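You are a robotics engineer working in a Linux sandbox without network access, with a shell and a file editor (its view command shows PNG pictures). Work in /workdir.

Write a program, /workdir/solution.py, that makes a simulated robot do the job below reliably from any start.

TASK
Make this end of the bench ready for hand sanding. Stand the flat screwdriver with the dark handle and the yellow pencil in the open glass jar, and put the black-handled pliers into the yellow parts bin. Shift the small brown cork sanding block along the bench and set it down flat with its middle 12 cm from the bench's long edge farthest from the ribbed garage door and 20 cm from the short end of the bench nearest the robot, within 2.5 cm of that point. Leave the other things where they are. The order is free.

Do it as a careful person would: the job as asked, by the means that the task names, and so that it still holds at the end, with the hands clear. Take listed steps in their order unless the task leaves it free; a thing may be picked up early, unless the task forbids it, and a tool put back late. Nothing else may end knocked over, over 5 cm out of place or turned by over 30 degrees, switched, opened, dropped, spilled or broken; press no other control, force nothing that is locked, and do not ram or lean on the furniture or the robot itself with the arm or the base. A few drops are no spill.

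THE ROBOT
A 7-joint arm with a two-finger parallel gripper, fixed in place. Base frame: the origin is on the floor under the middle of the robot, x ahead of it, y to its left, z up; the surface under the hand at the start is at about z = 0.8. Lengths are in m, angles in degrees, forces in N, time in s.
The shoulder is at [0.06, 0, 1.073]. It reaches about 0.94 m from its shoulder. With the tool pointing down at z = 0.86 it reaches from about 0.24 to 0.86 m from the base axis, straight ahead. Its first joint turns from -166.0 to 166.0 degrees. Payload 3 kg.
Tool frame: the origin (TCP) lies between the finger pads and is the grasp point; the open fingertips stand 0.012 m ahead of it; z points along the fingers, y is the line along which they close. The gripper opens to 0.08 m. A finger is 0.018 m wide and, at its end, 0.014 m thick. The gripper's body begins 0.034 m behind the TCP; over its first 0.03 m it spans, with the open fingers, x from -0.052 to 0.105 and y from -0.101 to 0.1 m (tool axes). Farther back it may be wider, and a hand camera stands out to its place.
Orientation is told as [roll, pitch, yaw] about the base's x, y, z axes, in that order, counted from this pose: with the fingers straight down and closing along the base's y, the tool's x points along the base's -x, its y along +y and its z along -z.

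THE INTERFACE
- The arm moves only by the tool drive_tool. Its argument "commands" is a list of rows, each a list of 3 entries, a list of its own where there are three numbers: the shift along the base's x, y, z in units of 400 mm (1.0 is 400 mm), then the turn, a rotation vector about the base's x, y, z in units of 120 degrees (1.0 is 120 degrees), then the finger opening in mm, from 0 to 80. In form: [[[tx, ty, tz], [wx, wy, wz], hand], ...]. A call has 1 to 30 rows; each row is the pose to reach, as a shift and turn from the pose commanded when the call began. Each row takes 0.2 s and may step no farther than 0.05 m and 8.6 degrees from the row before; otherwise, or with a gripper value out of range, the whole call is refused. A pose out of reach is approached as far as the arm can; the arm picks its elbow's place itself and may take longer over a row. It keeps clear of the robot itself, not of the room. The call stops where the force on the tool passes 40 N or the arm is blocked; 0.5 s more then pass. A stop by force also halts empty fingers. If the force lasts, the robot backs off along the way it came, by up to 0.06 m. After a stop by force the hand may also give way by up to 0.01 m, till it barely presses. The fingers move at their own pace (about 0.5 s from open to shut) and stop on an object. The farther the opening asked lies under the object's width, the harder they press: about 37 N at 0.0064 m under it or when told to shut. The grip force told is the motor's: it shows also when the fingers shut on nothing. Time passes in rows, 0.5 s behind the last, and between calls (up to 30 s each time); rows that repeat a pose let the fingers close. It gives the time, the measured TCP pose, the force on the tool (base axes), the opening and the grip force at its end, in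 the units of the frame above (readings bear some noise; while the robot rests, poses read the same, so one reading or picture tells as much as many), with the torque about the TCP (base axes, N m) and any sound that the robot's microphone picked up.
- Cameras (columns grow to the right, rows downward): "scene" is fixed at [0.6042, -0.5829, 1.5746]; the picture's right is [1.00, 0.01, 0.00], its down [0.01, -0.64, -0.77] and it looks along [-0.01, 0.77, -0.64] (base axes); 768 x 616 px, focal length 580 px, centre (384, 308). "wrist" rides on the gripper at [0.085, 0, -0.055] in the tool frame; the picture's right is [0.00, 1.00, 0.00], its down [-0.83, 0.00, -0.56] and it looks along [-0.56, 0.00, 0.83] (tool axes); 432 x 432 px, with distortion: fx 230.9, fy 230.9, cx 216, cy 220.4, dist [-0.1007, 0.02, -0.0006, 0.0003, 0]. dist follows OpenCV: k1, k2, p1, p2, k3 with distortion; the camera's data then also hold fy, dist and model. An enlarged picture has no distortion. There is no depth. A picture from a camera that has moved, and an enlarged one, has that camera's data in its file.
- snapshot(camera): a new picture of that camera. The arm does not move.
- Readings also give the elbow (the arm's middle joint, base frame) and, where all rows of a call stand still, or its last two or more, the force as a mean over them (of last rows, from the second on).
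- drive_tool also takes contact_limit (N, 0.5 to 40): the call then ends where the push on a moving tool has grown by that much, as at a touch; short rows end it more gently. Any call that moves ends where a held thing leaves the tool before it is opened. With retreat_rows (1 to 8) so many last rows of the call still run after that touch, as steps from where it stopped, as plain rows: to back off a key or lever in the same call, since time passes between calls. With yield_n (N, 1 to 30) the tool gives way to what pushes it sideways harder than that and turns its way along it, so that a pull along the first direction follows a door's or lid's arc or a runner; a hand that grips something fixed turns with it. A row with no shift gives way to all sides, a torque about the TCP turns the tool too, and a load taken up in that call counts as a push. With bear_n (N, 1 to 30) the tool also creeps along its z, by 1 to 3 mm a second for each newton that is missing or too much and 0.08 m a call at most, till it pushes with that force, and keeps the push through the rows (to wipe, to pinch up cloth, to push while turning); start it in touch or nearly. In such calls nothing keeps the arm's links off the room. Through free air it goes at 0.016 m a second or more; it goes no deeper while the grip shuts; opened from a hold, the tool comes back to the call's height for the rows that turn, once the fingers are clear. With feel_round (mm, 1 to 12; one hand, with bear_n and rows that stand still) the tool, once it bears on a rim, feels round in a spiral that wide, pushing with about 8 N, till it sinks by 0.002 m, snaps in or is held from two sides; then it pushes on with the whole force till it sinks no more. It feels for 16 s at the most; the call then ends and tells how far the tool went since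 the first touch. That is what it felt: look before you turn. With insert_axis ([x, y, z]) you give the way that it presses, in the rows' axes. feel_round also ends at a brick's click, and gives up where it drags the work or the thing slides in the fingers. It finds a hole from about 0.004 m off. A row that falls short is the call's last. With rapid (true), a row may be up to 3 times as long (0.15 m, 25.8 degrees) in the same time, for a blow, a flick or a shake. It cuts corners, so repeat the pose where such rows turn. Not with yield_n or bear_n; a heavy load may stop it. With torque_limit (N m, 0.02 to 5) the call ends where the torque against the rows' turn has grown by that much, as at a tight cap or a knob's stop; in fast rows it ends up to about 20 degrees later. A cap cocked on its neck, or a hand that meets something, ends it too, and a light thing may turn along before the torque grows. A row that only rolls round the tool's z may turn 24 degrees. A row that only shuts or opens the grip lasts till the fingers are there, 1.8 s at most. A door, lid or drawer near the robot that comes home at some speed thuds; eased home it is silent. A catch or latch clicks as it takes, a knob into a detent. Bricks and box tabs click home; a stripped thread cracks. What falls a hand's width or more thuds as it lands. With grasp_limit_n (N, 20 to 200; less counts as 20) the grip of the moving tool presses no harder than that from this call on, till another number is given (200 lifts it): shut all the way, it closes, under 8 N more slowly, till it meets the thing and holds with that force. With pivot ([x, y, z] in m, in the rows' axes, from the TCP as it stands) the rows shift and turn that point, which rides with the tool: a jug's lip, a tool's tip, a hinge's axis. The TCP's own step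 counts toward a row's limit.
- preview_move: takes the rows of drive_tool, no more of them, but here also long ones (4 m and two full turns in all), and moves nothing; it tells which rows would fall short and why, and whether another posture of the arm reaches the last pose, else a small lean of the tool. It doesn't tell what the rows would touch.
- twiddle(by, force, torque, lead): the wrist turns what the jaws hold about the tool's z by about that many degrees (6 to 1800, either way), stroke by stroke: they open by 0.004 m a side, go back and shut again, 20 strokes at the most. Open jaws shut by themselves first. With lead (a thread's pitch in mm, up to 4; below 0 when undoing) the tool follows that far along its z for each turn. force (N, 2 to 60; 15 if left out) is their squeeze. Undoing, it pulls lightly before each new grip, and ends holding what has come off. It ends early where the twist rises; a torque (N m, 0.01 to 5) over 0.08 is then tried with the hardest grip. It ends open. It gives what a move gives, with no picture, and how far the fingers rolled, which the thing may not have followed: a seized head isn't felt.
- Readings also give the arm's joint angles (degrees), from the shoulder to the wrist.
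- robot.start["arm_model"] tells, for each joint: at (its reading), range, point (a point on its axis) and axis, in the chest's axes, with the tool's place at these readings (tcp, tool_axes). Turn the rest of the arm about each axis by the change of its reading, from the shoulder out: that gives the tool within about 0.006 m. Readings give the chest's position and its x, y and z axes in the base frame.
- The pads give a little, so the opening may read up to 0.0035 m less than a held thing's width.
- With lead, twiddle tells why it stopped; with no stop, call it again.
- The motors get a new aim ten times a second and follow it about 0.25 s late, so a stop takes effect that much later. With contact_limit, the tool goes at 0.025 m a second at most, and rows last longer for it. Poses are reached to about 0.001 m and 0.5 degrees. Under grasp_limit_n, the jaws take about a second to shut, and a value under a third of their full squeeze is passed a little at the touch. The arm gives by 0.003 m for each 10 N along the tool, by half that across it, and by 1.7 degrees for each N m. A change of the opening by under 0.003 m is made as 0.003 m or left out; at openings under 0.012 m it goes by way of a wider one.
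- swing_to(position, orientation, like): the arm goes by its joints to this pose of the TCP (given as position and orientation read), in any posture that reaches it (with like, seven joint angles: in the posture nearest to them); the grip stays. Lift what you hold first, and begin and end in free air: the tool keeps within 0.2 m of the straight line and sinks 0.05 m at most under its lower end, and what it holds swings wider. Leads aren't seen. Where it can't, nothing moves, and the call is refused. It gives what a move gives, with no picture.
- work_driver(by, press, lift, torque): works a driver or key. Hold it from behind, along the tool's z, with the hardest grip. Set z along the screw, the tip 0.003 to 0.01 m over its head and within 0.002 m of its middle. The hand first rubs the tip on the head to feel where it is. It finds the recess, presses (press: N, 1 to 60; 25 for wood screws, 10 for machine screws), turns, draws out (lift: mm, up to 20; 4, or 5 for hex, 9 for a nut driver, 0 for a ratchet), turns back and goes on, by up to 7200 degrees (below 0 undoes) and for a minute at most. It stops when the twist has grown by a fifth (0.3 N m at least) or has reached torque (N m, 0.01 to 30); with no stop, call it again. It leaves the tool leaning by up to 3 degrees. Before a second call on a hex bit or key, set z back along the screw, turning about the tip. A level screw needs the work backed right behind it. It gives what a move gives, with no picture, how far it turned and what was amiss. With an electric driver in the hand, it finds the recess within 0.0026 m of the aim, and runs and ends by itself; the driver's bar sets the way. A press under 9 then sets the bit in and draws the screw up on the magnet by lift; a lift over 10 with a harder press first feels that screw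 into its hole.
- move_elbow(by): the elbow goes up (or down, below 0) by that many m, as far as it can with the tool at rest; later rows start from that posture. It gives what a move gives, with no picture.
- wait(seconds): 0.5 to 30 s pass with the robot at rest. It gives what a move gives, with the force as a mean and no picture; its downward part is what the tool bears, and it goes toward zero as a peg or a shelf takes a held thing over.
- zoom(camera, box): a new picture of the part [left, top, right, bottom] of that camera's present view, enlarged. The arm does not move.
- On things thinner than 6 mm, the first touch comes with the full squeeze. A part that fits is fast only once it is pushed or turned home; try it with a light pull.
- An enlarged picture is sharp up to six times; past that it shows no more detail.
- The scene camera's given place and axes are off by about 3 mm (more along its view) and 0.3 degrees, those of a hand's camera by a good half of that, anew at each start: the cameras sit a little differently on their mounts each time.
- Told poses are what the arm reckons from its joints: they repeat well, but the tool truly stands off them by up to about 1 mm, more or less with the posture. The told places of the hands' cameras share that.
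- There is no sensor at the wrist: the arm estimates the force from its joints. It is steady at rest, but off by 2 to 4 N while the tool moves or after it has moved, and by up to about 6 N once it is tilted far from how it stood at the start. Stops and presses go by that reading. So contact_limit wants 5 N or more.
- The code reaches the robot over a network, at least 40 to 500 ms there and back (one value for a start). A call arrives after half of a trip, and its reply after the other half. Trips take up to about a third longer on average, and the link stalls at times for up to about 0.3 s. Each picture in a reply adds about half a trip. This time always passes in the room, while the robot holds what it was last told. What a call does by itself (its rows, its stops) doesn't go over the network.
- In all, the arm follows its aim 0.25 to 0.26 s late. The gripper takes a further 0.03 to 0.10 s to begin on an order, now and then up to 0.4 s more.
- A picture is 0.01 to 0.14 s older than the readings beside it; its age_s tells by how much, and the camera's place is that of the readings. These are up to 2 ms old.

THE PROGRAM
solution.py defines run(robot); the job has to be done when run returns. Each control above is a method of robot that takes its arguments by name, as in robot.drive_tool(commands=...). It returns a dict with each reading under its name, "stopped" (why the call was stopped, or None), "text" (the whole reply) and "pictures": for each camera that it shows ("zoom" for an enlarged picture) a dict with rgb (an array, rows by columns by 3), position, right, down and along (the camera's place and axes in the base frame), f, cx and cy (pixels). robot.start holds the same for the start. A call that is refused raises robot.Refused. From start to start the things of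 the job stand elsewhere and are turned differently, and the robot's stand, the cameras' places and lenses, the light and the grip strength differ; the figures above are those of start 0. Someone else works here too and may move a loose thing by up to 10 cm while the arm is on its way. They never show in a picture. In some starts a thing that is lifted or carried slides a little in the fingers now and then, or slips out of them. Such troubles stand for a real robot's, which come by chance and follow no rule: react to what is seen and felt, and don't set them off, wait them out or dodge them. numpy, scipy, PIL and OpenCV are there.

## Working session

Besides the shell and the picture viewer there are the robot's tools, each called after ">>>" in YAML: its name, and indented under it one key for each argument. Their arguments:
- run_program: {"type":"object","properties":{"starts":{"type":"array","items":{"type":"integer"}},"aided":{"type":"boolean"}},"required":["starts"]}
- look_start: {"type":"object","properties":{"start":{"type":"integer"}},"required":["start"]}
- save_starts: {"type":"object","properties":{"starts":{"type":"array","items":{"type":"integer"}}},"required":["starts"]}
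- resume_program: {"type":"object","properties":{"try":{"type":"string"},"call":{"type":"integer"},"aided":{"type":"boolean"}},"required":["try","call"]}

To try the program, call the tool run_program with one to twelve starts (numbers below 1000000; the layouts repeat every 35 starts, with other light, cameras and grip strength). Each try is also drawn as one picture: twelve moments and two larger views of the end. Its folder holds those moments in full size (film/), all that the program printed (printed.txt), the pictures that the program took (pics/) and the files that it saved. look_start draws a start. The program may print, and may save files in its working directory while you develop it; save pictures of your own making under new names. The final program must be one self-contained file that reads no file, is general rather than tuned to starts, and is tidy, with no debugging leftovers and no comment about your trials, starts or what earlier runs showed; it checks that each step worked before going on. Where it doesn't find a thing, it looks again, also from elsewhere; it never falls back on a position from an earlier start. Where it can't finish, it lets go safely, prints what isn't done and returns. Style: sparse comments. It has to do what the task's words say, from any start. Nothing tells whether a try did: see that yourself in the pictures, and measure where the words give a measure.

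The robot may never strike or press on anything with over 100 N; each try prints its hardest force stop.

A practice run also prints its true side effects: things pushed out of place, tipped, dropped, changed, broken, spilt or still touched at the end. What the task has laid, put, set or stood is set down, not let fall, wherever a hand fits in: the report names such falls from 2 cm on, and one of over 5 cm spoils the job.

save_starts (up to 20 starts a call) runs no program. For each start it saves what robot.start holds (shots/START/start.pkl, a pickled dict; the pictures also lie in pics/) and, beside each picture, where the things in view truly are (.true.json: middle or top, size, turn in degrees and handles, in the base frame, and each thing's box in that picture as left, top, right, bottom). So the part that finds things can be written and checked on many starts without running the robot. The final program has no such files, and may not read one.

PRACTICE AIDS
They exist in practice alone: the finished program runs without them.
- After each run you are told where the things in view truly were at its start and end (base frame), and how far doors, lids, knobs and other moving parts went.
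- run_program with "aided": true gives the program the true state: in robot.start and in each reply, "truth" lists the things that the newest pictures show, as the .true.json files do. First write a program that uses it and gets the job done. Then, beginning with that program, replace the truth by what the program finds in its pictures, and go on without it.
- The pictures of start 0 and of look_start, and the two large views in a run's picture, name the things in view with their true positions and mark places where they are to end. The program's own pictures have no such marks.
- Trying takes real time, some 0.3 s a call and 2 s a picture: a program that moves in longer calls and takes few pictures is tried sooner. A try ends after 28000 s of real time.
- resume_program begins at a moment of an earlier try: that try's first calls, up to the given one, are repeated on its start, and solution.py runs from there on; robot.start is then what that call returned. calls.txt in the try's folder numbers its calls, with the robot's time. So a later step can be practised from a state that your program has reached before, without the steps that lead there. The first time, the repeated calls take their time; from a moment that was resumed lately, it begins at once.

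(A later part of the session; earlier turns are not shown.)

```bash
cd /workdir && cat src/e_view.py src/f_bench.py
```

```text
# ---------------------------------------------------------------- pictures

def lookup(image, pixels, border=np.nan):
    """Bilinear values at picture coordinates of any shape."""
    count = pixels.size // 2
    padded = np.full((-(-count // 1024) * 1024, 2), -9, np.float32)
    padded[:count] = np.nan_to_num(pixels.reshape(-1, 2) - 0.5, nan=-9)
    values = cv2.remap(image, padded.reshape(-1, 1024, 2), None, cv2.INTER_LINEAR, borderValue=(border,) * 4)
    return values.reshape((-1,) + image.shape[2:])[:count].reshape(pixels.shape[:-1] + image.shape[2:])


def masked_blur(image, sigma):
    seen = np.isfinite(image)
    weight = cv2.GaussianBlur(seen.astype(np.float32), (0, 0), sigma)
    total = cv2.GaussianBlur(np.where(seen, image, 0).astype(np.float32), (0, 0), sigma)
    return np.where(seen, total / np.maximum(weight, 1e-6), np.nan)


def ramp(value, low, high):
    return np.clip((value - low) / (high - low), 0, 1)


def bump(value, middle, width):
    return np.exp(-((value - middle) / width) ** 2)


class Camera:
    """What is learnt about one camera: how it truly sits on its mount, and how the bench looks in it."""

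    def __init__(self, spread):
        self.spread = spread * np.array([0.003, 0.003, 0.004, 0.005, 0.005, 0.005])
        self.error = np.zeros(6)
        self.bench_colour = np.array([0.34, 0.14], np.float32)

    @staticmethod
    def correction(error):
        return frame(Rotation.from_rotvec(error[3:]).as_matrix(), error[:3])


class View:
    def __init__(self, picture, camera):
        self.camera = camera
        self.told = frame(np.array([picture[k] for k in ("right", "down", "along")]).T, picture["position"])
        self.told[:3, :3] = Rotation.from_matrix(self.told[:3, :3]).as_matrix()
        self.focal, self.centre = picture["f"], np.array([picture["cx"], picture["cy"]])
        self.distortion = picture.get("dist")
        self.rgb = np.asarray(picture["rgb"], np.uint8)
        self.size = np.array(self.rgb.shape[1::-1])
        self.light = np.log(cv2.GaussianBlur(self.rgb.sum(2, np.float32) + 12, (0, 0), 0.5))

    @property
    def pose(self):
        return self.told @ Camera.correction(self.camera.error)

    def project(self, points):
        pose = self.pose.astype(np.float32)
        local = (np.asarray(points, np.float32) - pose[:3, 3]) @ pose[:3, :3]
        xy = local[..., :2] / np.where(local[..., 2:] > 0.005, local[..., 2:], np.nan)
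        if self.distortion is not None:
            k1, k2, p1, p2, _ = np.asarray(self.distortion, np.float32)
            x, y = xy[..., 0], xy[..., 1]
            r2 = np.minimum(x * x + y * y, 4)
            gain = 1 + k1 * r2 + k2 * r2 * r2
            xy = np.stack([x * gain + 2 * p1 * x * y + p2 * (r2 + 2 * x * x),
                           y * gain + 2 * p2 * x * y + p1 * (r2 + 2 * y * y)], -1)
        return xy * np.float32(self.focal) + self.centre.astype(np.float32)

    def covered(self, solids, grow=0):
        """The pixels that convex solids, given by their points, cover."""
        mask = np.zeros(self.light.shape, np.uint8)
        for points in solids:
            pixels = self.project(points)
            pixels = pixels[np.isfinite(pixels).all(1)].clip(-2e4, 2e4)
            if len(pixels) > 2:
                cv2.fillConvexPoly(mask, cv2.convexHull(pixels.astype(np.int32)), 1)
        return cv2.dilate(mask, np.ones((2 * grow + 1,) * 2, np.uint8)) > 0

    def hide(self, solids):
        self.light[self.covered(solids, 3)] = np.nan

    def colour(self, sigma):
        """Yellowness and redness, which change little with the light."""
        r, g, b = np.moveaxis(cv2.GaussianBlur(self.rgb + np.float32(4), (0, 0), sigma), -1, 0)
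        return np.stack([np.log((r + g) / (2 * b)), np.log(r / g)], -1)

    def cue(self, name, solids=()):
        """A picture that is about 1 higher on a material than on the bench, with the solids blanked out."""
        sigma = 0.6 if name in ("dark", "steel", "pencil", "gold") else 1.3
        yellow, red = np.moveaxis(self.colour(sigma) - self.camera.bench_colour, -1, 0)
        image = {
            "dark": lambda: -self.light - 2.2 * np.minimum(yellow, 0.3),
            "steel": lambda: ramp(-yellow, -0.05, 0.15),
            "pencil": lambda: ramp(yellow, 0.04, 0.32) * ramp(red, 0.42, 0.28),
            "gold": lambda: np.minimum(yellow, 0.7) * 2,
            "cork": lambda: (ramp(red, 0.055, 0.11) * ramp(red, 0.26, 0.2) * ramp(yellow - 3 * red, 0.12, 0.0)
                             * ramp(yellow, 0.08, 0.16)),
            "plastic": lambda: ramp(yellow - 1.5 * np.maximum(red, 0), 0.15, 0.4),
            "glass": lambda: ramp(0.35 * yellow - red, 0.02, 0.075) * ramp(yellow, 0.3, 0.15),
            "rust": lambda: ramp(red - 0.5 * yellow, 0.05, 0.14),
            "grey": lambda: ramp(-yellow, 0.03, 0.16),
        }[name]()
        image[np.isnan(self.light) | self.covered(solids)] = np.nan
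        return image

    def sample(self, image, points):
        return lookup(image, self.project(points))

    def sharpness(self, points):
        """Pixels per millimetre, capped where more is of no use."""
        return np.minimum(self.focal / 1000 / np.linalg.norm(points - self.pose[:3, 3], axis=-1), 1.2)

    def overlooks(self, pose):
        """Whether the view is steep enough to tell where a thing lies; the fixed camera's always is."""
        return self.distortion is None or unit(self.pose[:3, 3] - pose[:3, 3])[2] > 0.55

    def sees(self, points):
        return np.isfinite(self.sample(self.light, points))


class Grid:
    """Cells in a level plane; rows run along the frame's y and columns along its x."""

    def __init__(self, pose, xs, ys, cell):
        self.pose, self.cell = pose, cell
        self.xs, self.ys = np.arange(*xs, cell), np.arange(*ys, cell)
        x, y = np.meshgrid(self.xs, self.ys)
        self.points = apply(pose, np.stack([x, y, np.zeros_like(x)], -1)).astype(np.float32)

    def index(self, points):
        local = apply(np.linalg.inv(self.pose), points)
        return (local[..., :2] - [self.xs[0], self.ys[0]]) / self.cell

    def texture(self, view):
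        sigma = 0.4 * self.cell * view.focal / (view.pose[2, 3] - BENCH_Z + 0.2)
        light = masked_blur(view.sample(masked_blur(view.light, sigma), self.points), 0.6)
        return np.clip(light - masked_blur(light, 4), -0.25, 0.25)


def polish(score, pose, moves, steps, rounds):
    """Pattern search; moves turns rows of offsets into transforms of the pose."""
    offsets = np.stack(combos(*[(0, -1, 1) if step else (0,) for step in steps]), 1) * steps
    for size in rounds:
        for _ in range(6):
            poses = moves(pose, offsets * size)
            best = np.argmax(score(poses, size))
            pose = poses[best]
            if best == 0:
                break
    return pose


def slide(pose, offsets):
    """Move a pose over the bench, along and across its own heading."""
    level = shift(*pose[:3, 3]) @ turn("z", heading(pose))
    return level @ shift(offsets[:, 0], offsets[:, 1]) @ turn("z", offsets[:, 2]) @ np.linalg.inv(level) @ pose



# ---------------------------------------------------------------- the bench

def bench_edges(step):
    """Points on the end and the two long edges, with inward normals.

    The bench frame stands in the middle of the short end, with x running up the bench."""
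    across, along = span(-0.41, 0.41, step), span(0.01, 0.8, step)
    points = [(0, y, 0) for y in across] + [(x, k * BENCH_WIDTH / 2, 0) for k in (-1, 1) for x in along]
    normals = [(1, 0, 0)] * len(across) + [(0, -k, 0) for k in (-1, 1) for _ in along]
    return np.array(points), np.array(normals, float)


def chipboard(view, grid):
    """From 1 where a view shows something bright, warm and flecked every way like the bench top, to -1."""
    slopes = np.array(np.gradient(masked_blur(view.light, 1)))
    dy, dx = slopes * np.minimum(1, 0.05 / (np.hypot(*slopes) + 1e-6))
    xx, yy, xy = (masked_blur(product, 4) for product in (dx * dx, dy * dy, dx * dy))
    flecks = np.maximum(0, (xx + yy) / 2 - np.hypot((xx - yy) / 2, xy))
    bright = np.exp(masked_blur(view.light, 1.5)) * ramp(view.colour(2)[..., 0], 0.1, 0.2)
    image = np.log(1e-3 + bright * flecks ** 0.25)
    image = 2 * ramp(image - np.nanpercentile(image, 93), -0.9, -0.45) - 1
    return view.sample(image.astype(np.float32), grid.points)


def find_bench(views):
    """The end of the bench next to the robot: chipboard inside three edges and none outside them."""
    grid = Grid(flat(0, 0), (-1.8, 1.8), (-1.8, 1.8), 0.01)
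    layers = np.array([chipboard(view, grid) for view in views])
    wood = (np.nansum(layers, 0) / np.maximum(np.isfinite(layers).sum(0), 1)).astype(np.float32)
    middle, half = (len(grid.xs) / 2,) * 2, int(round(BENCH_WIDTH / 2 / grid.cell))
    x, y = np.meshgrid(grid.xs, grid.ys)
    outside = np.hypot(np.maximum(x, 0), np.maximum(np.abs(y) - BENCH_WIDTH / 2, 0))
    allowed = (outside > 0.05) & (outside < 0.7) & (x > -1.1)
    best = (-np.inf, None)
    for degrees in np.arange(0, 360, 1.5):
        turned = cv2.warpAffine(wood, cv2.getRotationMatrix2D(middle, degrees, 1), wood.shape)

        def mean(x0, x1, y0, y1):
            box = cv2.blur(turned, (x1 - x0, y1 - y0), anchor=(0, 0), borderType=cv2.BORDER_CONSTANT)
            return np.roll(box, (-y0, -x0), (0, 1))

        def beside(length, width):
            return sum(mean(0, length, *sorted((k * half, k * (half + width)))) for k in (-1, 1))

        edges = 1.5 * (mean(0, 8, -half, half) - mean(-8, 0, -half, half)) + beside(90, -8) - beside(90, 8)
        score = edges + 4 * mean(0, 140, -half, half) - 3 * mean(-30, 0, -half, half) - 2 * beside(130, 50)
        at = np.unravel_index(np.argmax(np.where(allowed, score, -np.inf)), score.shape)
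        if score[at] > best[0]:
            best = (score[at], flat(0, 0, np.radians(degrees)) @ shift(x[at], y[at]))
    return best[1]


def fit_bench(views, bench):
    """Refine the bench frame on the step in brightness at its edges."""
    points, normals = bench_edges(0.008)

    def score(poses, size):
        at, inward = apply(poses, points), normals @ np.swapaxes(poses[:, :3, :3], 1, 2)
        total = np.zeros(len(poses))
        for view in views:
            side_hidden = ((view.pose[:3, 3] - apply(bench, points)) * (normals @ bench[:3, :3].T)).sum(-1) > -0.02
            reach = 0.0015 + 0.001 * size
            step = view.sample(view.light, at + reach * inward) - view.sample(view.light, at - reach * inward)
            total += (np.nan_to_num(step).clip(-0.2, 0.6) * view.sharpness(at) * (0.3 + side_hidden)).sum(1)
        return total

    return polish(score, bench, slide, (0.001, 0.001, 0.002), (12, 6, 3, 1.5, 0.7))


def door_side(views, bench):
    """The side of the bench, as a sign of y, beyond which the most ribs run along it."""
    ribs = {}
    for side in (-1, 1):
        grid = Grid(bench, (-0.3, 1.5), sorted((0.46 * side, 1.2 * side)), 0.005)
        counts = [0]
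        for view in views:
            slope = np.gradient(masked_blur(view.sample(view.light, grid.points), 1), axis=0)
            seen = np.isfinite(slope).sum(1)
            line = np.nansum(np.clip(slope / 0.03, -1, 1), 1) / np.maximum(seen, 80)
            counts.append(ndimage.label(line > 0.5)[1] + ndimage.label(line < -0.5)[1])
        ribs[side] = sum(sorted(counts)[-3:])
    if abs(ribs[1] - ribs[-1]) < 6:
        return None
    return max(ribs, key=ribs.get)


def stereo_pairs(views):
    return [(i, j) for j in range(len(views)) for i in range(j)
            if np.linalg.norm(views[i].pose[:3, 3] - views[j].pose[:3, 3]) > 0.08]


def calibrate(views, bench):
    """Find how each camera sits on its mount, so that all views agree on the grain of the bench."""
    grid = Grid(bench, (0, 0.8), (-BENCH_WIDTH / 2, BENCH_WIDTH / 2), 0.002)
    textures = [grid.texture(view) for view in views]
    cameras = list({id(view.camera): view.camera for view in views}.values())
    size, slack = 24, 9
    matches = []
    for i, j in stereo_pairs(views):
        for r, c in zip(*combos(*[np.arange(slack, n - size - slack, size) for n in textures[0].shape])):
            patch = textures[i][r:r + size, c:c + size]
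            area = textures[j][r - slack:r + size + slack, c - slack:c + size + slack]
            if not np.isfinite(patch.sum() + area.sum()):
                continue
            fit = cv2.matchTemplate(area, patch, cv2.TM_CCOEFF_NORMED)
            _, peak, _, (x, y) = cv2.minMaxLoc(fit)
            if peak > 0.65 and 0 < min(x, y) and max(x, y) < 2 * slack:
                fine = [(a - b) / (2 * (a + b - 2 * peak) - 1e-9) for a, _, b in (fit[y, x - 1:x + 2], fit[y - 1:y + 2, x])]
                point = grid.points[r + size // 2, c + size // 2]
                offset = bench[:3, :2] @ (np.array([x, y]) + fine - slack) * grid.cell
                matches.append(((i, j), (point, point + offset)))
    if len(matches) < 30:
        return
    index, points = (np.array(column) for column in zip(*matches))
    poses = np.array([view.pose for view in views])[index]
    rays = np.einsum("...ji,...j->...i", poses[..., :3, :3], points - poses[..., :3, 3])
    told = np.array([view.told for view in views])
    owner = [cameras.index(view.camera) for view in views]
    spread = np.array([camera.spread for camera in cameras])

    def misfit(errors):
        fixes = np.array([Camera.correction(e) for e in errors.reshape(-1, 6) * spread])
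        eyes = (told @ fixes[owner])[index]
        ways = np.einsum("...ij,...j->...i", eyes[..., :3, :3], rays)
        hits = eyes[..., :2, 3] + ways[..., :2] * ((BENCH_Z - eyes[..., 2, 3]) / ways[..., 2])[..., None]
        return np.r_[(hits[:, 0] - hits[:, 1]).ravel() / 0.001, errors]

    errors = np.zeros(spread.size)
    for scale in (5, 1):
        errors = optimize.least_squares(misfit, errors, loss="cauchy", f_scale=scale, max_nfev=40).x
    if np.abs(errors).max() < 6:
        for camera, error in zip(cameras, errors.reshape(-1, 6) * spread):
            camera.error = error


def bare_bench(views, grid):
    """Cells where two views show the same grain, so that nothing can lie there."""
    textures = [grid.texture(view) for view in views]
    best = np.zeros(textures[0].shape)
    for i, j in stereo_pairs(views):
        both = 0 * textures[i] * textures[j]
        aa, bb, ab = (masked_blur(both + textures[m] * textures[n], 4) for m, n in ((i, i), (j, j), (i, j)))
        best = np.fmax(best, ab / np.sqrt(aa * bb + 4e-7))
    return best > 0.65


def learn_colours(views, grid, bare):
    for camera in {view.camera for view in views}:
        colours = np.vstack([view.sample(view.colour(1.3), grid.points[bare])[view.sees(grid.points[bare])]
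                             for view in views if view.camera is camera])
        if len(colours) > 500:
            camera.bench_colour = np.median(colours, 0)
```

```bash
cd /workdir && cat src/g_things.py dev/spy.py build.sh; ls runs | tail -30
```

```text
# ---------------------------------------------------------------- finding things

class Tubes:
    """A part made of balls (x, y, z, radius) that are strung along axes."""

    def __init__(self, cue, balls, axes=(1.0, 0, 0), ends=(), weight=1.0):
        self.cue, self.weight, self.ends = cue, weight, ends
        self.points, self.radii = balls[:, :3], balls[:, 3:]
        self.axes = np.broadcast_to(axes, self.points.shape)
        self.halo = max(0.005, 0.5 * self.radii.mean())

    def edges(self, poses, eye, reach):
        """Points just inside and just outside the outline seen from the eye, by pose and side."""
        centres = apply(poses, self.points)[:, None]
        axes = (self.axes @ np.swapaxes(poses[:, :3, :3], 1, 2))[:, None]
        across = np.cross(axes, unit(centres - eye))
        end_on = np.linalg.norm(across, axis=-1, keepdims=True) < 0.35
        across = np.where(end_on, np.nan, unit(across)) * np.array([1, -1])[:, None, None]
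        inside = [centres + np.maximum(self.radii - reach, 0) * across]
        outside = [centres + (self.radii + reach) * across]
        for end in self.ends:
            way = (reach + 0.002) * np.array([np.sign(end), 0, 0])
            tips = np.tile(self.points[np.abs(self.points[:, 0] - end) < 0.0021], (2, 2, 1))
            inside.append(apply(poses[:, None], tips - way))
            outside.append(apply(poses[:, None], tips + way))
        return np.concatenate(inside, 2), np.concatenate(outside, 2)

    def distance(self, x, y):
        return np.min([np.hypot(x - p[0], y - p[1]) - r for p, r in zip(self.points, self.radii)], axis=0)


class Hull:
    """A convex part, given by its corners."""

    def __init__(self, cue, points, weight=1.0):
        self.cue, self.points, self.weight, self.halo = cue, points, weight, 0.014

    def edges(self, poses, eye, reach):
        eye = apply(np.linalg.inv(poses[0]), eye[None])[0]
        rays = self.points - eye
        ahead = unit(rays.mean(0))
        right = unit(np.cross(ahead, [0.3, 0.9, 0.1]))
        seen = rays @ np.array([right, np.cross(ahead, right)]).T / np.maximum(rays @ ahead, 1e-3)[:, None]
        outline = self.points[cv2.convexHull(seen.astype(np.float32), returnPoints=False)[:, 0]]
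        inside, outside = [], []
        for a, b in zip(outline, np.roll(outline, 1, 0)):
            count = int(np.linalg.norm(b - a) / 0.005) + 1
            line = a + (np.arange(count)[:, None] + 0.5) / count * (b - a)
            across = unit(np.cross(b - a, a - eye))
            across *= reach * np.sign(across @ (a - self.points.mean(0)))
            inside.append(line - across)
            outside.append(line + across)
        return apply(poses, np.vstack(inside))[:, None], apply(poses, np.vstack(outside))[:, None]

    def distance(self, x, y):
        planes = spatial.ConvexHull(self.points[:, :2]).equations
        return np.max([a * x + b * y + c for a, b, c in planes], axis=0)


def corners(*levels):
    return np.array([(x, y, z) for z, x0, x1, y0, y1 in levels for x in (x0, x1) for y in (y0, y1)])


def section(tool, low, high):
    return np.insert(tool.balls[(tool.balls[:, 0] >= low) & (tool.balls[:, 0] <= high)], 2, 0, axis=1)


PARTS = {
    "bin": [Hull("plastic", corners((0, -0.111, 0.111, -0.068, 0.068), (BIN_HEIGHT, -0.116, 0.116, -0.075, 0.075)))],
    "sander": [Hull("rust", corners((0.02, -0.058, 0.118, -0.055, 0.055), (0.046, -0.05, 0.116, -0.055, 0.055))),
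               Hull("grey", corners((0.133, -0.014, 0.114, -0.03, 0.03), (0.164, -0.013, 0.11, -0.031, 0.031))),
               Hull("grey", corners((0.134, -0.105, -0.03, -0.015, 0.015), (0.161, -0.079, -0.02, -0.015, 0.015)), 0.5)],
    "jar": [Tubes("gold", np.c_[0.0435 * circle(48) + 0.1417 * UP, np.full(48, 0.0015)], np.cross(UP, circle(48))),
            Hull("glass", np.vstack([0.047 * circle(24) + z * UP for z in (0.004, 0.13)]))],
    "block": [Hull("cork", corners(*[(z, -0.0545, 0.0545, -0.0315, 0.0315) for z in (0, 0.027)]))],
    "screwdriver": [Tubes("dark", section(SCREWDRIVER, -1, 0), ends=(-0.1075,)),
                    Tubes("dark", section(SCREWDRIVER, 0.01, 0.1))],
    "pliers": [Tubes("dark", section(PLIERS, -1, 0.012), ends=(-0.0865,)),
               Hull("steel", corners((0, 0.032, 0.072, -0.0125, 0.0125), (0.004, 0.032, 0.086, -0.006, 0.006)), 0.5)],
    "pencil": [Tubes("pencil", section(PENCIL, -0.059, 0.058), ends=(-0.0575, 0.057))],
}
HIDING = {"bin": [1.04 * PARTS["bin"][0].points], "block": [1.06 * PARTS["block"][0].points],
          "sander": [corners((0, *box[:4]), (box[4], *box[:4])) for box in SANDER_BOXES[:4]]}
SYMMETRIC = ("pencil", "block", "bin")
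CONVINCING = {"bin": 0.35, "sander": 0.18, "jar": 0.17, "block": 0.3, "screwdriver": 0.29, "pliers": 0.29, "pencil": 0.5}
SEEN_INSIDE = {"pencil": 0.45, "screwdriver": 0.22, "pliers": 0.012}


class Finder:
    """Looks for one thing in some views, in which the tall things that may hide it are blanked out."""

    def __init__(self, name, views, others):
        self.name, self.views, self.parts = name, views, PARTS[name]
        self.weights = np.array([part.weight for part in self.parts])
        solids = [apply(pose, solid) for other, pose in others.items() if other != name
                  for solid in HIDING.get(other, ())]
        cues = {part.cue for part in self.parts} | ({"rust", "steel"} if name == "pencil" else set())
        self.layers = [{cue: view.cue(cue, solids) for cue in cues} for view in views]

    def contrasts(self, poses, reach):
        """By part and pose: how well the outline shows, and how much of it is in sight."""
        totals, amounts = np.zeros((2, len(self.parts), len(poses)))
        for view, layer in zip(self.views, self.layers):
            sharp = view.sharpness(poses[0, :3, 3])
            for k, part in enumerate(self.parts):
                inside, outside = (view.sample(layer[part.cue], points)
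                                   for points in part.edges(poses, view.pose[:3, 3], reach + 0.0006 / sharp))
                steps = np.clip(inside - outside, -0.5, 1)
                step = 0.7 * steps.min(1) + 0.3 * steps.max(1)
                totals[k] += sharp * np.nansum(step, 1) / step.shape[1]
                amounts[k] += sharp * np.isfinite(step).mean(1)
        return totals / (amounts + 0.15), amounts

    def score(self, poses, size):
        return self.weights @ self.contrasts(poses, 0.0008 * size)[0] / self.weights.sum()

    def likeness(self, pose):
        means = self.contrasts(pose[None], 0.002)[0][:, 0]
        likeness = np.average(means, weights=self.weights) / 2 + means.min() / 2
        if self.name in TOOLS:  # unlike the edge of something long, a tool does not go on past its ends
            likeness -= 0.6 * self.contrasts(pose @ shift([-0.125, 0.125]), 0.002)[0][0].max(initial=0.15) - 0.09
        return likeness

    def in_sight(self, pose):
        return self.contrasts(pose[None], 0.002)[1].min()

    def fit(self, pose):
        """The best pose on the bench near a guess, and its likeness."""
        rounds = {"bin": (20, 10), "sander": (20, 10), "block": (9,)}.get(self.name, ()) + (4, 2, 1, 0.5)
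        pose = polish(self.score, pose, slide, (0.001, 0.001, 0.01 * (self.name != "jar")), rounds)
        if self.name == "pencil":
            pose = max((pose, pose @ turn("z", np.pi)), key=self.eraser)
        return pose, self.likeness(pose)

    def eraser(self, pose):
        rubber, ferrule = (apply(pose, shift(span(*xs, 0.001))[:, :3, 3]) for xs in ((-0.073, -0.067), (-0.066, -0.059)))
        return sum(np.nansum(view.sample(layer["rust"], rubber)) + np.nansum(view.sample(layer["steel"], ferrule))
                   for view, layer in zip(self.views, self.layers))

    def top_view(self, part, grid):
        height = (resting(self.name)[2, 3] + part.points[:, 2].mean()) * UP
        total, amount = np.zeros((2,) + grid.points.shape[:2], np.float32)
        for view, layer in zip(self.views, self.layers):
            value = view.sample(masked_blur(layer[part.cue], 1), grid.points + height)
            if part.cue == "dark":
                value = np.clip(value - masked_blur(value, 0.03 / grid.cell), 0, 0.4)
            weight = np.isfinite(value) * view.sharpness(grid.points)
            total += np.nan_to_num(value) * weight
            amount += weight
        return (total / (amount + 0.05)) ** (4 if self.name == "bin" else 1)

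    def candidates(self, grid, count):
        """The poses on a grid in the bench frame at which the top view is most like the thing."""
        half = int(0.14 / grid.cell)
        x, y = np.meshgrid(*[np.arange(-half, half + 1) * grid.cell] * 2)
        matches = []
        for part in self.parts:
            image, distance = self.top_view(part, grid), part.distance(x, y)
            inside, halo = distance < 0.0005, (distance > 0.002) & (distance < 0.002 + part.halo)
            for side in (halo & (y > 0), halo & (y < 0)) if part.cue == "dark" else (halo,):
                matches.append((image, (inside / inside.sum() - side / side.sum()).astype(np.float32)))
        on_bench = (grid.xs > 0.012) & (np.abs(grid.ys[:, None]) < BENCH_WIDTH / 2 - 0.012)
        around = np.ones((2 * int(0.015 / grid.cell) + 1,) * 2, np.uint8)
        peaks = []
        for angle in np.arange(0, 1 if self.name == "jar" else 180 if self.name in SYMMETRIC else 360, 4.0):
            spin = cv2.getRotationMatrix2D((half, half), -angle, 1)
            each = [cv2.filter2D(image, -1, cv2.warpAffine(kernel, spin, kernel.shape), borderType=cv2.BORDER_CONSTANT)
                    for image, kernel in matches]
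            score = np.where(on_bench, np.mean(each, 0) + np.min(each, 0), np.float32(-9))
            r, c = np.nonzero(on_bench & (score == cv2.dilate(score, around)))
            peaks += sorted(zip(score[r, c], grid.xs[c], grid.ys[r], [angle] * len(r)))[-count:]
        peaks = np.array(sorted(peaks, reverse=True)).reshape(-1, 4)
        for _ in range(count):
            if len(peaks):
                _, x, y, angle = peaks[0]
                yield grid.pose @ shift(x, y) @ turn("z", np.radians(angle)) @ resting(self.name)
                near = np.abs(peaks[:, 1:3] - (x, y)).max(1) < 0.03
                peaks = peaks[~near | (np.abs((peaks[:, 3] - angle + 180) % 360 - 180) > 40)]

    def search(self, bench, middle=(0.4, 0.0), reach=0.5, count=4):
        """The best pose in a square of the bench, and its likeness."""
        xs, ys = np.add.outer(middle, (-reach, reach))
        grid = Grid(bench, xs, ys, 0.002 if self.name in TOOLS or self.name == "jar" else 0.004)
        best = (None, -np.inf)
        for k, guess in enumerate(self.candidates(grid, 3 * count)):
            if k >= count and best[1] > 1.4 * CONVINCING[self.name]:
                break
            best = max(best, self.fit(guess), key=lambda found: found[1])
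        return best

    def track(self, bench, known):
        """The best pose near a known one, or farther off if someone has moved the thing."""
        pose, likeness = self.fit(known)
        if likeness < 1.7 * CONVINCING[self.name]:
            far, far_likeness = self.search(bench, (np.linalg.inv(bench) @ known)[:2, 3], 0.22, 2)
            if far_likeness > likeness + 0.08 and apart(far, known)[0] < 0.16:
                pose, likeness = far, far_likeness
        if self.name == "jar":
            pose = flat(*pose[:2, 3], heading(known))
        elif self.name in ("block", "bin") and pose[:3, 0] @ known[:3, 0] < 0:
            pose = pose @ turn("z", np.pi)
        return pose, likeness

    def in_hand(self, tool, hold):
        """The hold that the pictures show: a thing may slide between the pads, and the heavy pliers may turn."""
        pads, known, turns = tool @ shift(z=PAD_Z), tool @ np.linalg.inv(hold), self.name == "pliers"

        def moves(pose, offsets):
            along = shift(*(offsets[:, :1] * pose[:3, 0] + offsets[:, 1:2] * pose[:3, 2]).T)
            return pads @ turn("y", offsets[:, 2]) @ np.linalg.inv(pads) @ along @ pose

        def score(poses, size):
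            slid = (np.linalg.inv(poses) @ pads)[:, :3, 3] - pads_of(hold)
            return self.score(poses, size) - 5 * np.linalg.norm(slid, axis=1)

        slides = span(-0.016, 0.016, 0.004)
        offsets = combos([0, -0.01, 0.01], [0], np.radians(span(-100, 100, 2))) if turns else combos(slides, slides, [0])
        guesses = np.vstack([known[None], moves(known, np.stack(offsets, 1))])
        fits = np.array([polish(score, guess, moves, (0.001, 0.0007, 0.008 * turns), (3, 1.5, 0.7))
                         for guess in (known, guesses[np.argmax(score(guesses, 4))])])
        before, after = score(known[None], 2)[0], score(fits, 2)
        best = fits[np.argmax(after)]
        if after.max() > max(0.2, before + 0.08, before / 0.8) and self.in_sight(best) > 0.3:
            return np.linalg.inv(best) @ tool
        return hold

    def in_jar(self, jar):
        """How well the views show the tool leaning in the jar."""
        bearing, lean, foot, side = combos(np.radians(np.arange(0, 360, 8)), np.radians([10, 17, 23, 30]),
                                           (-0.04, -0.025), (-0.02, 0, 0.02))
        poses = (jar @ turn("z", bearing) @ shift(foot, side, JAR_FLOOR) @ turn("y", np.pi / 2 + lean)
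                 @ shift(-TOOLS[self.name].reach))

        def moves(pose, offsets):
            return (pose @ shift(0, offsets[:, 0], offsets[:, 1]) @ turn("y", offsets[:, 2]) @ turn("z", offsets[:, 3]))

        fits = [polish(self.score, pose, moves, (0.001, 0.001, 0.015, 0.015), (4, 2, 1))
                for pose in poses[np.argsort(self.score(poses, 5))[-3:]]]
        return max(((pose, self.likeness(pose)) for pose in fits), key=lambda found: found[1])

    def dark_share(self, pose):
        """The share of the bin's inside that something dark covers; what shows through its low end is left out."""
        rim = Grid(pose @ shift(z=BIN_HEIGHT), (-0.1, 0.1), (-0.06, 0.06), 0.002).points
        shares = [0.0]
        for view, layer in zip(self.views, self.layers):
            rays = rim - view.pose[:3, 3]
            lower = apply(np.linalg.inv(pose), rim + rays * (BIN_LIP - BIN_HEIGHT) / rays[..., 2:])
            plastic = np.where(np.abs(lower[..., 0]) < 0.095, view.sample(layer["plastic"], rim), np.nan)
            if view.distortion is not None and (plastic > 0.7).mean() > 0.15:
                light = view.sample(view.light, rim)
                dark = (plastic < 0.3) & (light < np.median(light[plastic > 0.7]) - 0.3)
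                shares.append(dark.sum() / np.isfinite(plastic).sum())
        return max(shares)


import pickle, time, traceback
TN={'pencil':'pencil','screwdriver':'flat screwdriver','pliers':'pliers','block':'sanding block','jar':'brush jar','bin':'parts bin','sander':'sheet sander'}
OUT=[]; SPY=None; PICS=[]; STATES=[]
def packed(p): return dict(p,rgb=cv2.imencode('.png',p['rgb'])[1])
def log(*a): OUT.append(' '.join(str(x) for x in a))
def note(name,pose,*sc):
    w=SPY and SPY.t.get(TN.get(name.split()[0])); e=''
    if w: e='err '+str(((pose[:2,3]-w['centre'][:2])*1000).round())
    log('   see',name,pose[:3,3].round(3),round(float(np.degrees(heading(pose)))),e,np.round(sc,2))
def note_hold(name,a,b):
    f=lambda h:f"{(np.linalg.inv(h)[:3,3]*1000).round()} {np.degrees(np.arctan2(h[0,2],h[0,0])):.0f}"
    log('   hold',name,f(a),'->',f(b))
def note_text(t): log('  ',t)
class Spy:
    def __init__(s,r): s.r=r; s.start=r.start; s.Refused=r.Refused; s.t={x['name']:x for x in r.start.get('truth',[])}; s.n=0; s.job=None
    def __getattr__(s,k):
        def f(**a):
            o=getattr(s.r,k)(**a); s.n+=1; held=s.job and s.job.load and s.job.load.name
            for x in o.get('truth',[]):
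                old=s.t.get(x['name'])
                if old and 'centre' in x and x['name']!=TN.get(held) and np.linalg.norm(np.subtract(old['centre'],x['centre']))>.003: log('   MOVED',x['name'],old['centre'],x['centre'],old.get('yaw'),x.get('yaw'),'tilt',x.get('tilt'))
                s.t[x['name']]=x
            if o.get('pictures') and s.job:
                arm=s.job.arm
                PICS.append(dict(n=s.n,cam=a['camera'],pic=packed(list(o['pictures'].values())[0]),pose=arm.pose,q=arm.joints,opening=arm.opening,truth=dict(s.t),things=dict(s.job.things),held=s.job.load and (s.job.load.name,s.job.load.hold)))
            if k in('snapshot','zoom'): return o
            if 'position' in o:
                w=s.t.get(TN.get(held)); m=''
                if w:
                    R=Rotation.from_euler('xyz',o['orientation'],degrees=True).as_matrix()@TOOL_DOWN
                    m=f"{held} t{w['tilt']} inhand {(R.T@(np.array(w['centre'])-o['position'])*1000).round(0)}"
                log(s.n,k[:5],o['time'],np.round(o['position'],3).tolist(),'q',np.round(o['joint angles']).astype(int).tolist(),'F',o['wrist_force'][2],'op',o['opening'],m,(o['stopped'] or '')[:90],o.get('sound') or '')
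            return o
        return f
def run(robot):
    global SPY
    import faulthandler; faulthandler.enable()
    t0=time.process_time(); SPY=Spy(robot); job=Job(SPY); SPY.job=job
    import builtins
    def p(*a):
        log('PRINT',*a); builtins.print(*a); pl=job.planner
        STATES.append(dict(n=SPY.n,msg=a,things=dict(pl.things),standing=dict(pl.standing),failures=list(pl.failures),margin=pl.margin,load=job.load and dict(vars(job.load)),goal=job.goal))
    globals()['print']=p
    for m in ('take','put_in','lay','confirm','survey','put_aside'):
        def wrap(m=m,f=getattr(job,m)):
            def g(*a): log('==',m,*[x for x in a if isinstance(x,str)],f'cpu {time.process_time()-t0:.0f}'); return f(*a)
            return g
        setattr(job,m,wrap())
    if globals().get('FAKE'):
        rng=np.random.default_rng(int(abs(robot.start['position'][0])*1e4+robot.start['pictures']['scene']['rgb'].sum())%10000); seen=set()
        def fake(n):
            if n in seen or rng.random()<.25: seen.add(n); return
            seen.add(n); pl=job.planner; T=pl.terrain(n); p=job.things[n]
            P=(np.vstack([x.points for x in PARTS[n]]) if n in('bin','jar') else body_points(n))*[1,1,0]
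            for _ in range(200):
                a=rng.uniform(0,6.28); q=shift(*(rng.uniform(.04,.1)*np.array([np.cos(a),np.sin(a),0])))@slide(p,np.array([[0,0,rng.uniform(-.5,.5)*(n!='jar')]]))[0]
                Q=apply(q,P); Q[:,2]=BENCH_Z+.002
                if T.clearance(Q)>0 and pl.on_bench(Q,.01).all() and pl.clutter.clearance(Q)>0: job.things[n]=q; log('== FAKE',n,((q-p)[:2,3]*1000).round()); return
        take,put_in=job.take,job.put_in
        job.take=lambda n,c:(fake(n),take(n,c))[1]
        job.put_in=lambda:(fake(CONTAINERS[job.load.name]),put_in())[1]
    try: job.run()
    except Exception: log(traceback.format_exc()); raise
    finally:
        log('goal',job.goal,'cpu',round(time.process_time()-t0),'MB',__import__('resource').getrusage(0).ru_maxrss//1024)
        open('log.txt','w').write('\n'.join(OUT))
        pickle.dump(dict(pics=PICS,states=STATES,goal=job.goal,bench=job.planner.bench,cams={k:(c.error,c.bench_colour) for k,c in job.eyes.cameras.items()},start={k:v for k,v in robot.start.items() if k!='pictures'}),open('pics.pkl','wb'))
#!/bin/bash
cd /workdir; cat src/[a-y]_*.py dev/spy.py > solution.py; python -m pyflakes solution.py 2>/dev/null; python -c "import ast;ast.parse(open('solution.py').read())"
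013_start77
013_start82
013_start83
013_start84
013_start85
013_start86
013_start87
013_start88
013_start89
013_start90
014_start87
014_start91
015_start88
016_start88
017_start100
017_start101
017_start102
017_start103
017_start92
017_start93
017_start94
017_start95
017_start96
017_start97
017_start98
017_start99
018_start96
019_start96
020_start96
021_start96
```

```bash
cd /workdir && for r in 018 019 020 021; do echo == $r; cat runs/${r}_start96/printed.txt | cut -c1-330 | head -30; done; head -30 runs/017_start96/log.txt | cut -c1-220; cat dev/lib.py
```

```text
== 018
start 7.6 [-0.059  0.445  1.19 ] [ -6. -84.  50. 113.  66. 125.  47.] elbow [-0.239, 0.0971, 1.1609] None | 
would fall short: row 1 (row 1: the arm would meet the robot's body; short by 0.04 m and 0.0 degrees; no clear posture reaches the last pose from here; it does with the tool turned by [-15.0, -1.0, 1.0] degrees about the base axes)
would fall short: row 1 (row 1: the arm would meet the robot's body; short by 0.04 m and 0.0 degrees; another posture of the arm reaches the last pose)
time: 8.8
position: [-0.0588, 0.445, 1.1899]
orientation: [-0.7, 2.1, 4.9]
wrist_force: [-0.7, 1.8, 0.9]
ft_torque: [-0.23, -0.16, 0.13]
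opening: 0.0799
grasp_force: 0.0
joint angles: [-6.5, -83.6, 49.9, 112.8, 66.4, 125.2, 46.7]
elbow: [-0.239, 0.0971, 1.1609]
out of reach, approached as far as the arm can: row 1
chest position: [-0.0, 0.0, 1.073]
chest axes: [[1.0, 0.0, 0.0], [0.0, 1.0, 0.0], [0.0, 0.0, 1.0]]
elbow 8.8 [-0.059  0.445  1.19 ] [ -6. -84.  50. 113.  66. 125.  47.] elbow [-0.239, 0.0971, 1.1609] None | 
elbow 9.7 [-0.059  0.445  1.19 ] [ -6. -84.  50. 113.  66. 125.  47.] elbow [-0.239, 0.0971, 1.1609] None | 
x 10.6 [-0.059  0.445  1.19 ] [ -6. -84.  50. 113.  66. 125.  47.] elbow [-0.239, 0.0971, 1.1609] None | 
elbow 11.6 [-0.059  0.445  1.19 ] [ -6. -84.  50. 113.  66. 125.  47.] elbow [-0.239, 0.0971, 1.1609] None | 
== 019
start 0.4 [-0.131  0.389  1.197] [ 40. -49.  53. 121.  37.  93.  83.] elbow [-0.142, -0.0812, 1.3171] None | 
every row is in reach
every row is in reach
time: 1.6
position: [-0.1305, 0.3891, 1.1966]
orientation: [0.0, 0.0, -0.1]
wrist_force: [-0.1, -0.1, -0.2]
ft_torque: [0.03, 0.0, -0.03]
opening: 0.0799
grasp_force: 0.1
joint angles: [39.5, -49.3, 52.8, 121.2, 37.3, 93.2, 82.6]
elbow: [-0.142, -0.0812, 1.3171]
out of reach, approached as far as the arm can: row 1
chest position: [-0.0, 0.0, 1.073]
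chest axes: [[1.0, 0.0, 0.0], [0.0, 1.0, 0.0], [0.0, 0.0, 1.0]]
elbow 1.6 [-0.13   0.389  1.197] [ 40. -49.  53. 121.  37.  93.  83.] elbow [-0.142, -0.0812, 1.3171] None | 
elbow 2.6 [-0.13   0.389  1.197] [ 40. -49.  53. 121.  37.  93.  83.] elbow [-0.142, -0.0812, 1.3171] None | 
x 5.0 [-0.059  0.389  1.197] [ -3. -90.  44. 120.  62. 129.  47.] elbow [-0.2519, 0.0722, 1.1339] None | 
elbow 6.0 [-0.06   0.389  1.197] [ -3. -90.  44. 120.  62. 129.  47.] elbow [-0.2532, 0.0719, 1.134] None | 
== 020
start [-0.13  0.39  1.2 ] [ 40. -49.  53. 121.  37.  93.  83.] None
to [ 60. -20.   0. 115.   0.  85.  60.] [0.28 0.39 1.24]: [-0.13  0.39  1.2 ] [ 40. -49.  53. 121.  37.  93.  83.] it found no way there; nothing moved
to [ 40. -49.  53.  80.  37.  93.  83.] [-0.33  0.34  1.45]: [-0.34  0.34  1.45] [ 40. -50.  53.  80.  37.  93.  83.] None
to [ 60. -20.   0. 115.   0.  85.  60.] [0.28 0.39 1.24]: [-0.34  0.34  1.45] [ 40. -50.  53.  80.  37.  93.  83.] it found no way there; nothing moved
to [ 40. -49.  53.  50.  37.  93.  83.] [-0.46  0.18  1.58]: [-0.46  0.18  1.58] [ 40. -49.  54.  50.  36.  93.  83.] None
to [ 60. -20.   0. 115.   0.  85.  60.] [0.28 0.39 1.24]: [0.28 0.39 1.24] [ 60. -20.  -0. 115.   0.  85.  60.] None
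== 021
start [-0.06  0.44  1.19] [ -6. -84.  50. 113.  66. 125.  47.] None
to [ 60. -20.   0. 115.   0.  85.  60.] [0.28 0.39 1.24]: [-0.06  0.44  1.19] [ -6. -84.  50. 113.  66. 125.  47.] it found no way there; nothing moved
to [ -6. -84.  50.  80.  66. 125.  47.] [-0.24  0.48  1.23]: [-0.24  0.48  1.23] [  8. -60.  72.  83.  41. 107.  59.] None
to [ 60. -20.   0. 115.   0.  85.  60.] [0.28 0.39 1.24]: [-0.24  0.48  1.23] [  8. -60.  72.  83.  41. 107.  59.] it found no way there; nothing moved
to [ -6. -84.  50.  50.  66. 125.  47.] [-0.41  0.45  1.2 ]: [-0.41  0.45  1.2 ] [  2. -67.  82.  53.  34. 113.  55.] None
to [ 60. -20.   0. 115.   0.  85.  60.] [0.28 0.39 1.24]: [-0.41  0.45  1.2 ] [  2. -67.  82.  53.  34. 113.  55.] it found no way there; nothing moved
to [ -6. -84.  50.  25.  66. 125.  47.] [-0.52  0.37  1.14]: [-0.52  0.37  1.14] [ -5. -82.  59.  26.  57. 123.  47.] None
to [ 60. -20.   0. 115.   0.  85.  60.] [0.28 0.39 1.24]: [-0.52  0.37  1.14] [ -5. -82.  59.  26.  57. 123.  47.] it found no way there; nothing moved
to [ -6.   0.  50.  25.  66. 125.  47.] [0.09 0.3  1.69]: [0.09 0.3  1.69] [  7.   1.  39.  24.  64. 125.  48.] None
to [ 60.   0.   0.  25.  66. 125.  47.] [0.   0.3  1.69]: [0.   0.3  1.69] [ 14.   0.  46.  25.  66. 125.  47.] None
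to [ 60. -20.   0. 115.   0.  85.  60.] [0.28 0.39 1.24]: [0.28 0.39 1.24] [ 61. -20.  -1. 115.  -0.  85.  60.] None
== survey cpu 0
3 drive 4.5 [-0.059, 0.445, 1.19] q [-6, -84, 50, 113, 66, 125, 47] F 0.8 op 0.0799   
4 wait 5.6 [-0.059, 0.445, 1.19] q [-6, -84, 50, 113, 66, 125, 47] F 1.0 op 0.0799   
5 drive 6.4 [-0.059, 0.445, 1.19] q [-6, -84, 50, 113, 66, 125, 47] F 0.8 op 0.0799   
6 wait 7.6 [-0.059, 0.445, 1.19] q [-6, -84, 50, 113, 66, 125, 47] F 1.0 op 0.0799   
9 drive 9.4 [-0.059, 0.445, 1.19] q [-6, -84, 50, 113, 66, 125, 47] F 0.9 op 0.0799   
10 wait 10.6 [-0.059, 0.445, 1.19] q [-6, -84, 50, 113, 66, 125, 47] F 0.9 op 0.0799   
11 drive 11.5 [-0.059, 0.445, 1.19] q [-6, -84, 50, 113, 66, 125, 47] F 0.9 op 0.0799   
12 wait 12.7 [-0.059, 0.445, 1.19] q [-6, -84, 50, 113, 66, 125, 47] F 0.8 op 0.0799   
15 drive 14.6 [-0.059, 0.445, 1.19] q [-6, -84, 50, 113, 66, 125, 47] F 0.9 op 0.0799   
16 wait 15.7 [-0.059, 0.445, 1.19] q [-6, -84, 50, 113, 66, 125, 47] F 0.9 op 0.0799   
17 drive 16.5 [-0.059, 0.445, 1.19] q [-6, -84, 50, 113, 66, 125, 47] F 1.0 op 0.0799   
18 wait 17.7 [-0.059, 0.445, 1.19] q [-6, -84, 50, 113, 66, 125, 47] F 0.9 op 0.0799   
21 drive 19.5 [-0.059, 0.445, 1.19] q [-6, -84, 50, 113, 66, 125, 47] F 1.0 op 0.0799   
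22 wait 20.7 [-0.059, 0.445, 1.19] q [-6, -84, 50, 113, 66, 125, 47] F 0.8 op 0.0799   
23 drive 21.5 [-0.059, 0.445, 1.19] q [-6, -84, 50, 113, 66, 125, 47] F 0.9 op 0.0799   
24 wait 22.7 [-0.059, 0.445, 1.19] q [-6, -84, 50, 113, 66, 125, 47] F 0.9 op 0.0799   
   see bin [0.734 0.53  0.8  ] 148 err [-3.  2.] [0.7]
   see sander [0.325 0.333 0.8  ] 52  [0.37]
   see jar [0.371 0.766 0.8  ] 90 err [0. 2.] [0.64]
   see block [0.192 0.78  0.8  ] 90 err [1. 2.] [0.89]
   see screwdriver [0.165 0.57  0.812] -123 err [1. 1.] [0.39]
   see pliers [0.139 0.344 0.808] 89 err [-7.  1.] [0.57]
   see pencil [0.292 0.612 0.804] -167 err [3. 3.] [0.9]
== take pencil cpu 26
27 drive 50.5 [-0.059, 0.445, 1.19] q [-6, -84, 50, 113, 66, 125, 46] F 0.8 op 0.0264   
28 wait 51.7 [-0.059, 0.445, 1.19] q [-6, -84, 50, 113, 66, 125, 46] F 0.8 op 0.0264   
29 drive 52.5 [-0.059, 0.445, 1.19] q [-6, -84, 50, 113, 66, 125, 46] F 0.7 op 0.0264   
30 wait 53.7 [-0.059, 0.445, 1.19] q [-6, -84, 50, 113, 66, 125, 46] F 0.9 op 0.0264   
PRINT pencil: the hand did not get to its place: it found no way there; nothing moved
import glob,os
from common import *
for f in sorted(glob.glob('/workdir/src/[a-y]_*.py')): exec(compile(open(f).read(),f,'exec'))
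def truth_things(t,bench_=None):
    th={}
    def F(k,dy=0): return flat(*t[k]['centre'][:2],np.radians(t[k]['yaw']+dy))
    if 'pencil' in t: th['pencil']=F('pencil',-90)@PENCIL.resting
    if 'flat screwdriver' in t: th['screwdriver']=F('flat screwdriver')@SCREWDRIVER.resting
    if 'pliers' in t: th['pliers']=F('pliers')@shift(0,0.007)@PLIERS.resting
    if 'sanding block' in t: th['block']=F('sanding block')
    if 'brush jar' in t: th['jar']=F('brush jar')
    if 'parts bin' in t: th['bin']=F('parts bin',-90)
    if 'sheet sander' in t: th['sander']=F('sheet sander')
    elif bench_ is not None:
        c,u,v,a=bench_; th['sander']=flat(*(c+.1095*u+.3247*v),np.radians(a+142))
    return th
def true_bench(t):
    c,u,v,a=bench(t); return flat(*(c+.42*v),np.arctan2(u[1],u[0]))
def survey_dirs(): return sorted(glob.glob('/workdir/runs/00[89]_start*'),key=lambda d:int(d.split('start')[1]))
def load_views(L,K,cams):
    views=[]
    for l in L:
        v=View(l['pic'],cams[l['cam']]); sol=[apply(l['pose'],p) for p in fingers(l['opening'])+[PALM]]
        if l['cam']=='scene': sol+=K.solids(l['q'])+[apply(l['pose'],p) for p in FITTINGS]
        v.hide(sol); views.append(v)
    return views
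def load_survey(d):
    D=pickle.load(open(d+'/survey.pkl','rb')); K=Kinematics(D['start']); cams={'scene':Camera(1),'wrist':Camera(.6)}
    s=int(d.split('start')[1]); t=load(s%35)[1]
    return s,load_views(D['log'],K,cams),t,cams
def load_cal(d):
    s,V,t,cams=load_survey(d); b,cs=pickle.load(open(d+'/cal.pkl','rb'))
    for c,(e,col) in zip(cams.values(),cs): c.error,c.bench_colour=e,np.float32(col)
    return s,V,t,b
def overlay(v,name,pose,size=280,cue=None,draw=True):
    eye=apply(np.linalg.inv(pose),v.pose[None,:3,3])[0]
    P=[v.project(apply(pose,sum(p.edges(eye,1e-5)).reshape(-1,3)/2)) for p in PARTS[name]]
    A=np.vstack(P)
    if not np.isfinite(A).all(): return None
    c=(A.min(0)+A.max(0))/2; h=(A.max(0)-A.min(0)).max()*.62
    if (c<0).any() or (c>v.size).any(): return None
    k=size/2/h; M=np.array([[k,0,size/2-k*(c[0]-.5)],[0,k,size/2-k*(c[1]-.5)]])
    src=(255*np.clip(v.rgb/200,0,1)**.7).astype(np.uint8) if cue is None else np.dstack([np.nan_to_num(v.cue(cue)*255).clip(0,255).astype(np.uint8)]*3)
    im=cv2.warpAffine(src,M,(size,size),flags=cv2.INTER_LINEAR)
    for p,col in zip(P,[(0,255,255),(255,0,255),(0,255,0)]):
        if draw:
            for x in (p-c)*k+size/2: cv2.circle(im,(int(round(x[0])),int(round(x[1]))),1,col,-1)
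    return im
def load_run(r,s):
    D=pickle.load(open(glob.glob(f'/workdir/runs/{r}_start{s}')[0]+'/pics.pkl','rb')); K=Kinematics(D['start']); cams={'scene':Camera(1),'wrist':Camera(.6)}
    for k,(e,c) in D['cams'].items(): cams[k].error,cams[k].bench_colour=e,np.float32(c)
    for x in D['pics']: x['pic']['rgb']=cv2.imdecode(x['pic']['rgb'],1)
    D['K']=K; D['cameras']=cams; D['by']={x['n']:x for x in D['pics']}
    return D
def run_views(D,ns): return load_views([D['by'][n] for n in ns],D['K'],D['cameras'])
def draw(v,things,h=420,cue=None):
    im=(255*np.clip(v.rgb/220,0,1)**.7).astype(np.uint8) if cue is None else np.dstack([np.nan_to_num(v.cue(cue)*200+40).clip(0,255).astype(np.uint8)]*3)
    k=h/im.shape[0]; im=cv2.resize(im,None,fx=k,fy=k,interpolation=cv2.INTER_AREA); m=cv2.resize(np.isnan(v.light).astype(np.uint8),im.shape[1::-1],interpolation=cv2.INTER_NEAREST)
    cv2.drawContours(im,cv2.findContours(m,cv2.RETR_LIST,cv2.CHAIN_APPROX_NONE)[0],-1,(255,0,0),1)
    for n,p in things.items():
        for part in PARTS[n.split()[0]]:
            P=v.project(sum(part.edges(p[None],v.pose[:3,3],1e-5)).reshape(-1,3)/2)*k
            for x in P[np.isfinite(P).all(1)].clip(-9,5000): cv2.circle(im,(int(x[0]),int(x[1])),0,(0,255,255) if ' ' not in n else (255,0,255),-1)
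    return im
def file_pic(path):
    p=json.load(open(path+'.json')); p=dict(p.get('camera',p)) if isinstance(p.get('camera'),dict) else p
    p['rgb']=cv2.imread(path+'.png')[...,::-1]; return p
def first_tours(part=None):
    """(tag, views of the start and first tour, true bench)"""
    jobs=[('s',d) for d in survey_dirs()]+[('r',d) for d in sorted(glob.glob('/workdir/runs/01[1-9]_start*')+glob.glob('/workdir/runs/0[2-9]*_start*')) if os.path.exists(d+'/pics.pkl')]
    for kind,d in (jobs if part is None else jobs[part::2]):
        s=int(d.split('start')[1]); tb=true_bench(load(s%35)[1])
        if kind=='s': V=load_survey(d)[1]
        else:
            D=load_run(d.split('/')[-1][:3],s); P=[x for x in D['pics'] if not x['things']]
            if not P: continue
            cams={'scene':Camera(1),'wrist':Camera(.6)}
            if P[0]['cam']!='scene': P=[dict(P[0],cam='scene',pic=file_pic(d+'/pics/000_scene'))]+P
            V=load_views(P[:10],D['K'],cams)
        yield d.split('/')[-1].replace('_start',':'),V,tb
```

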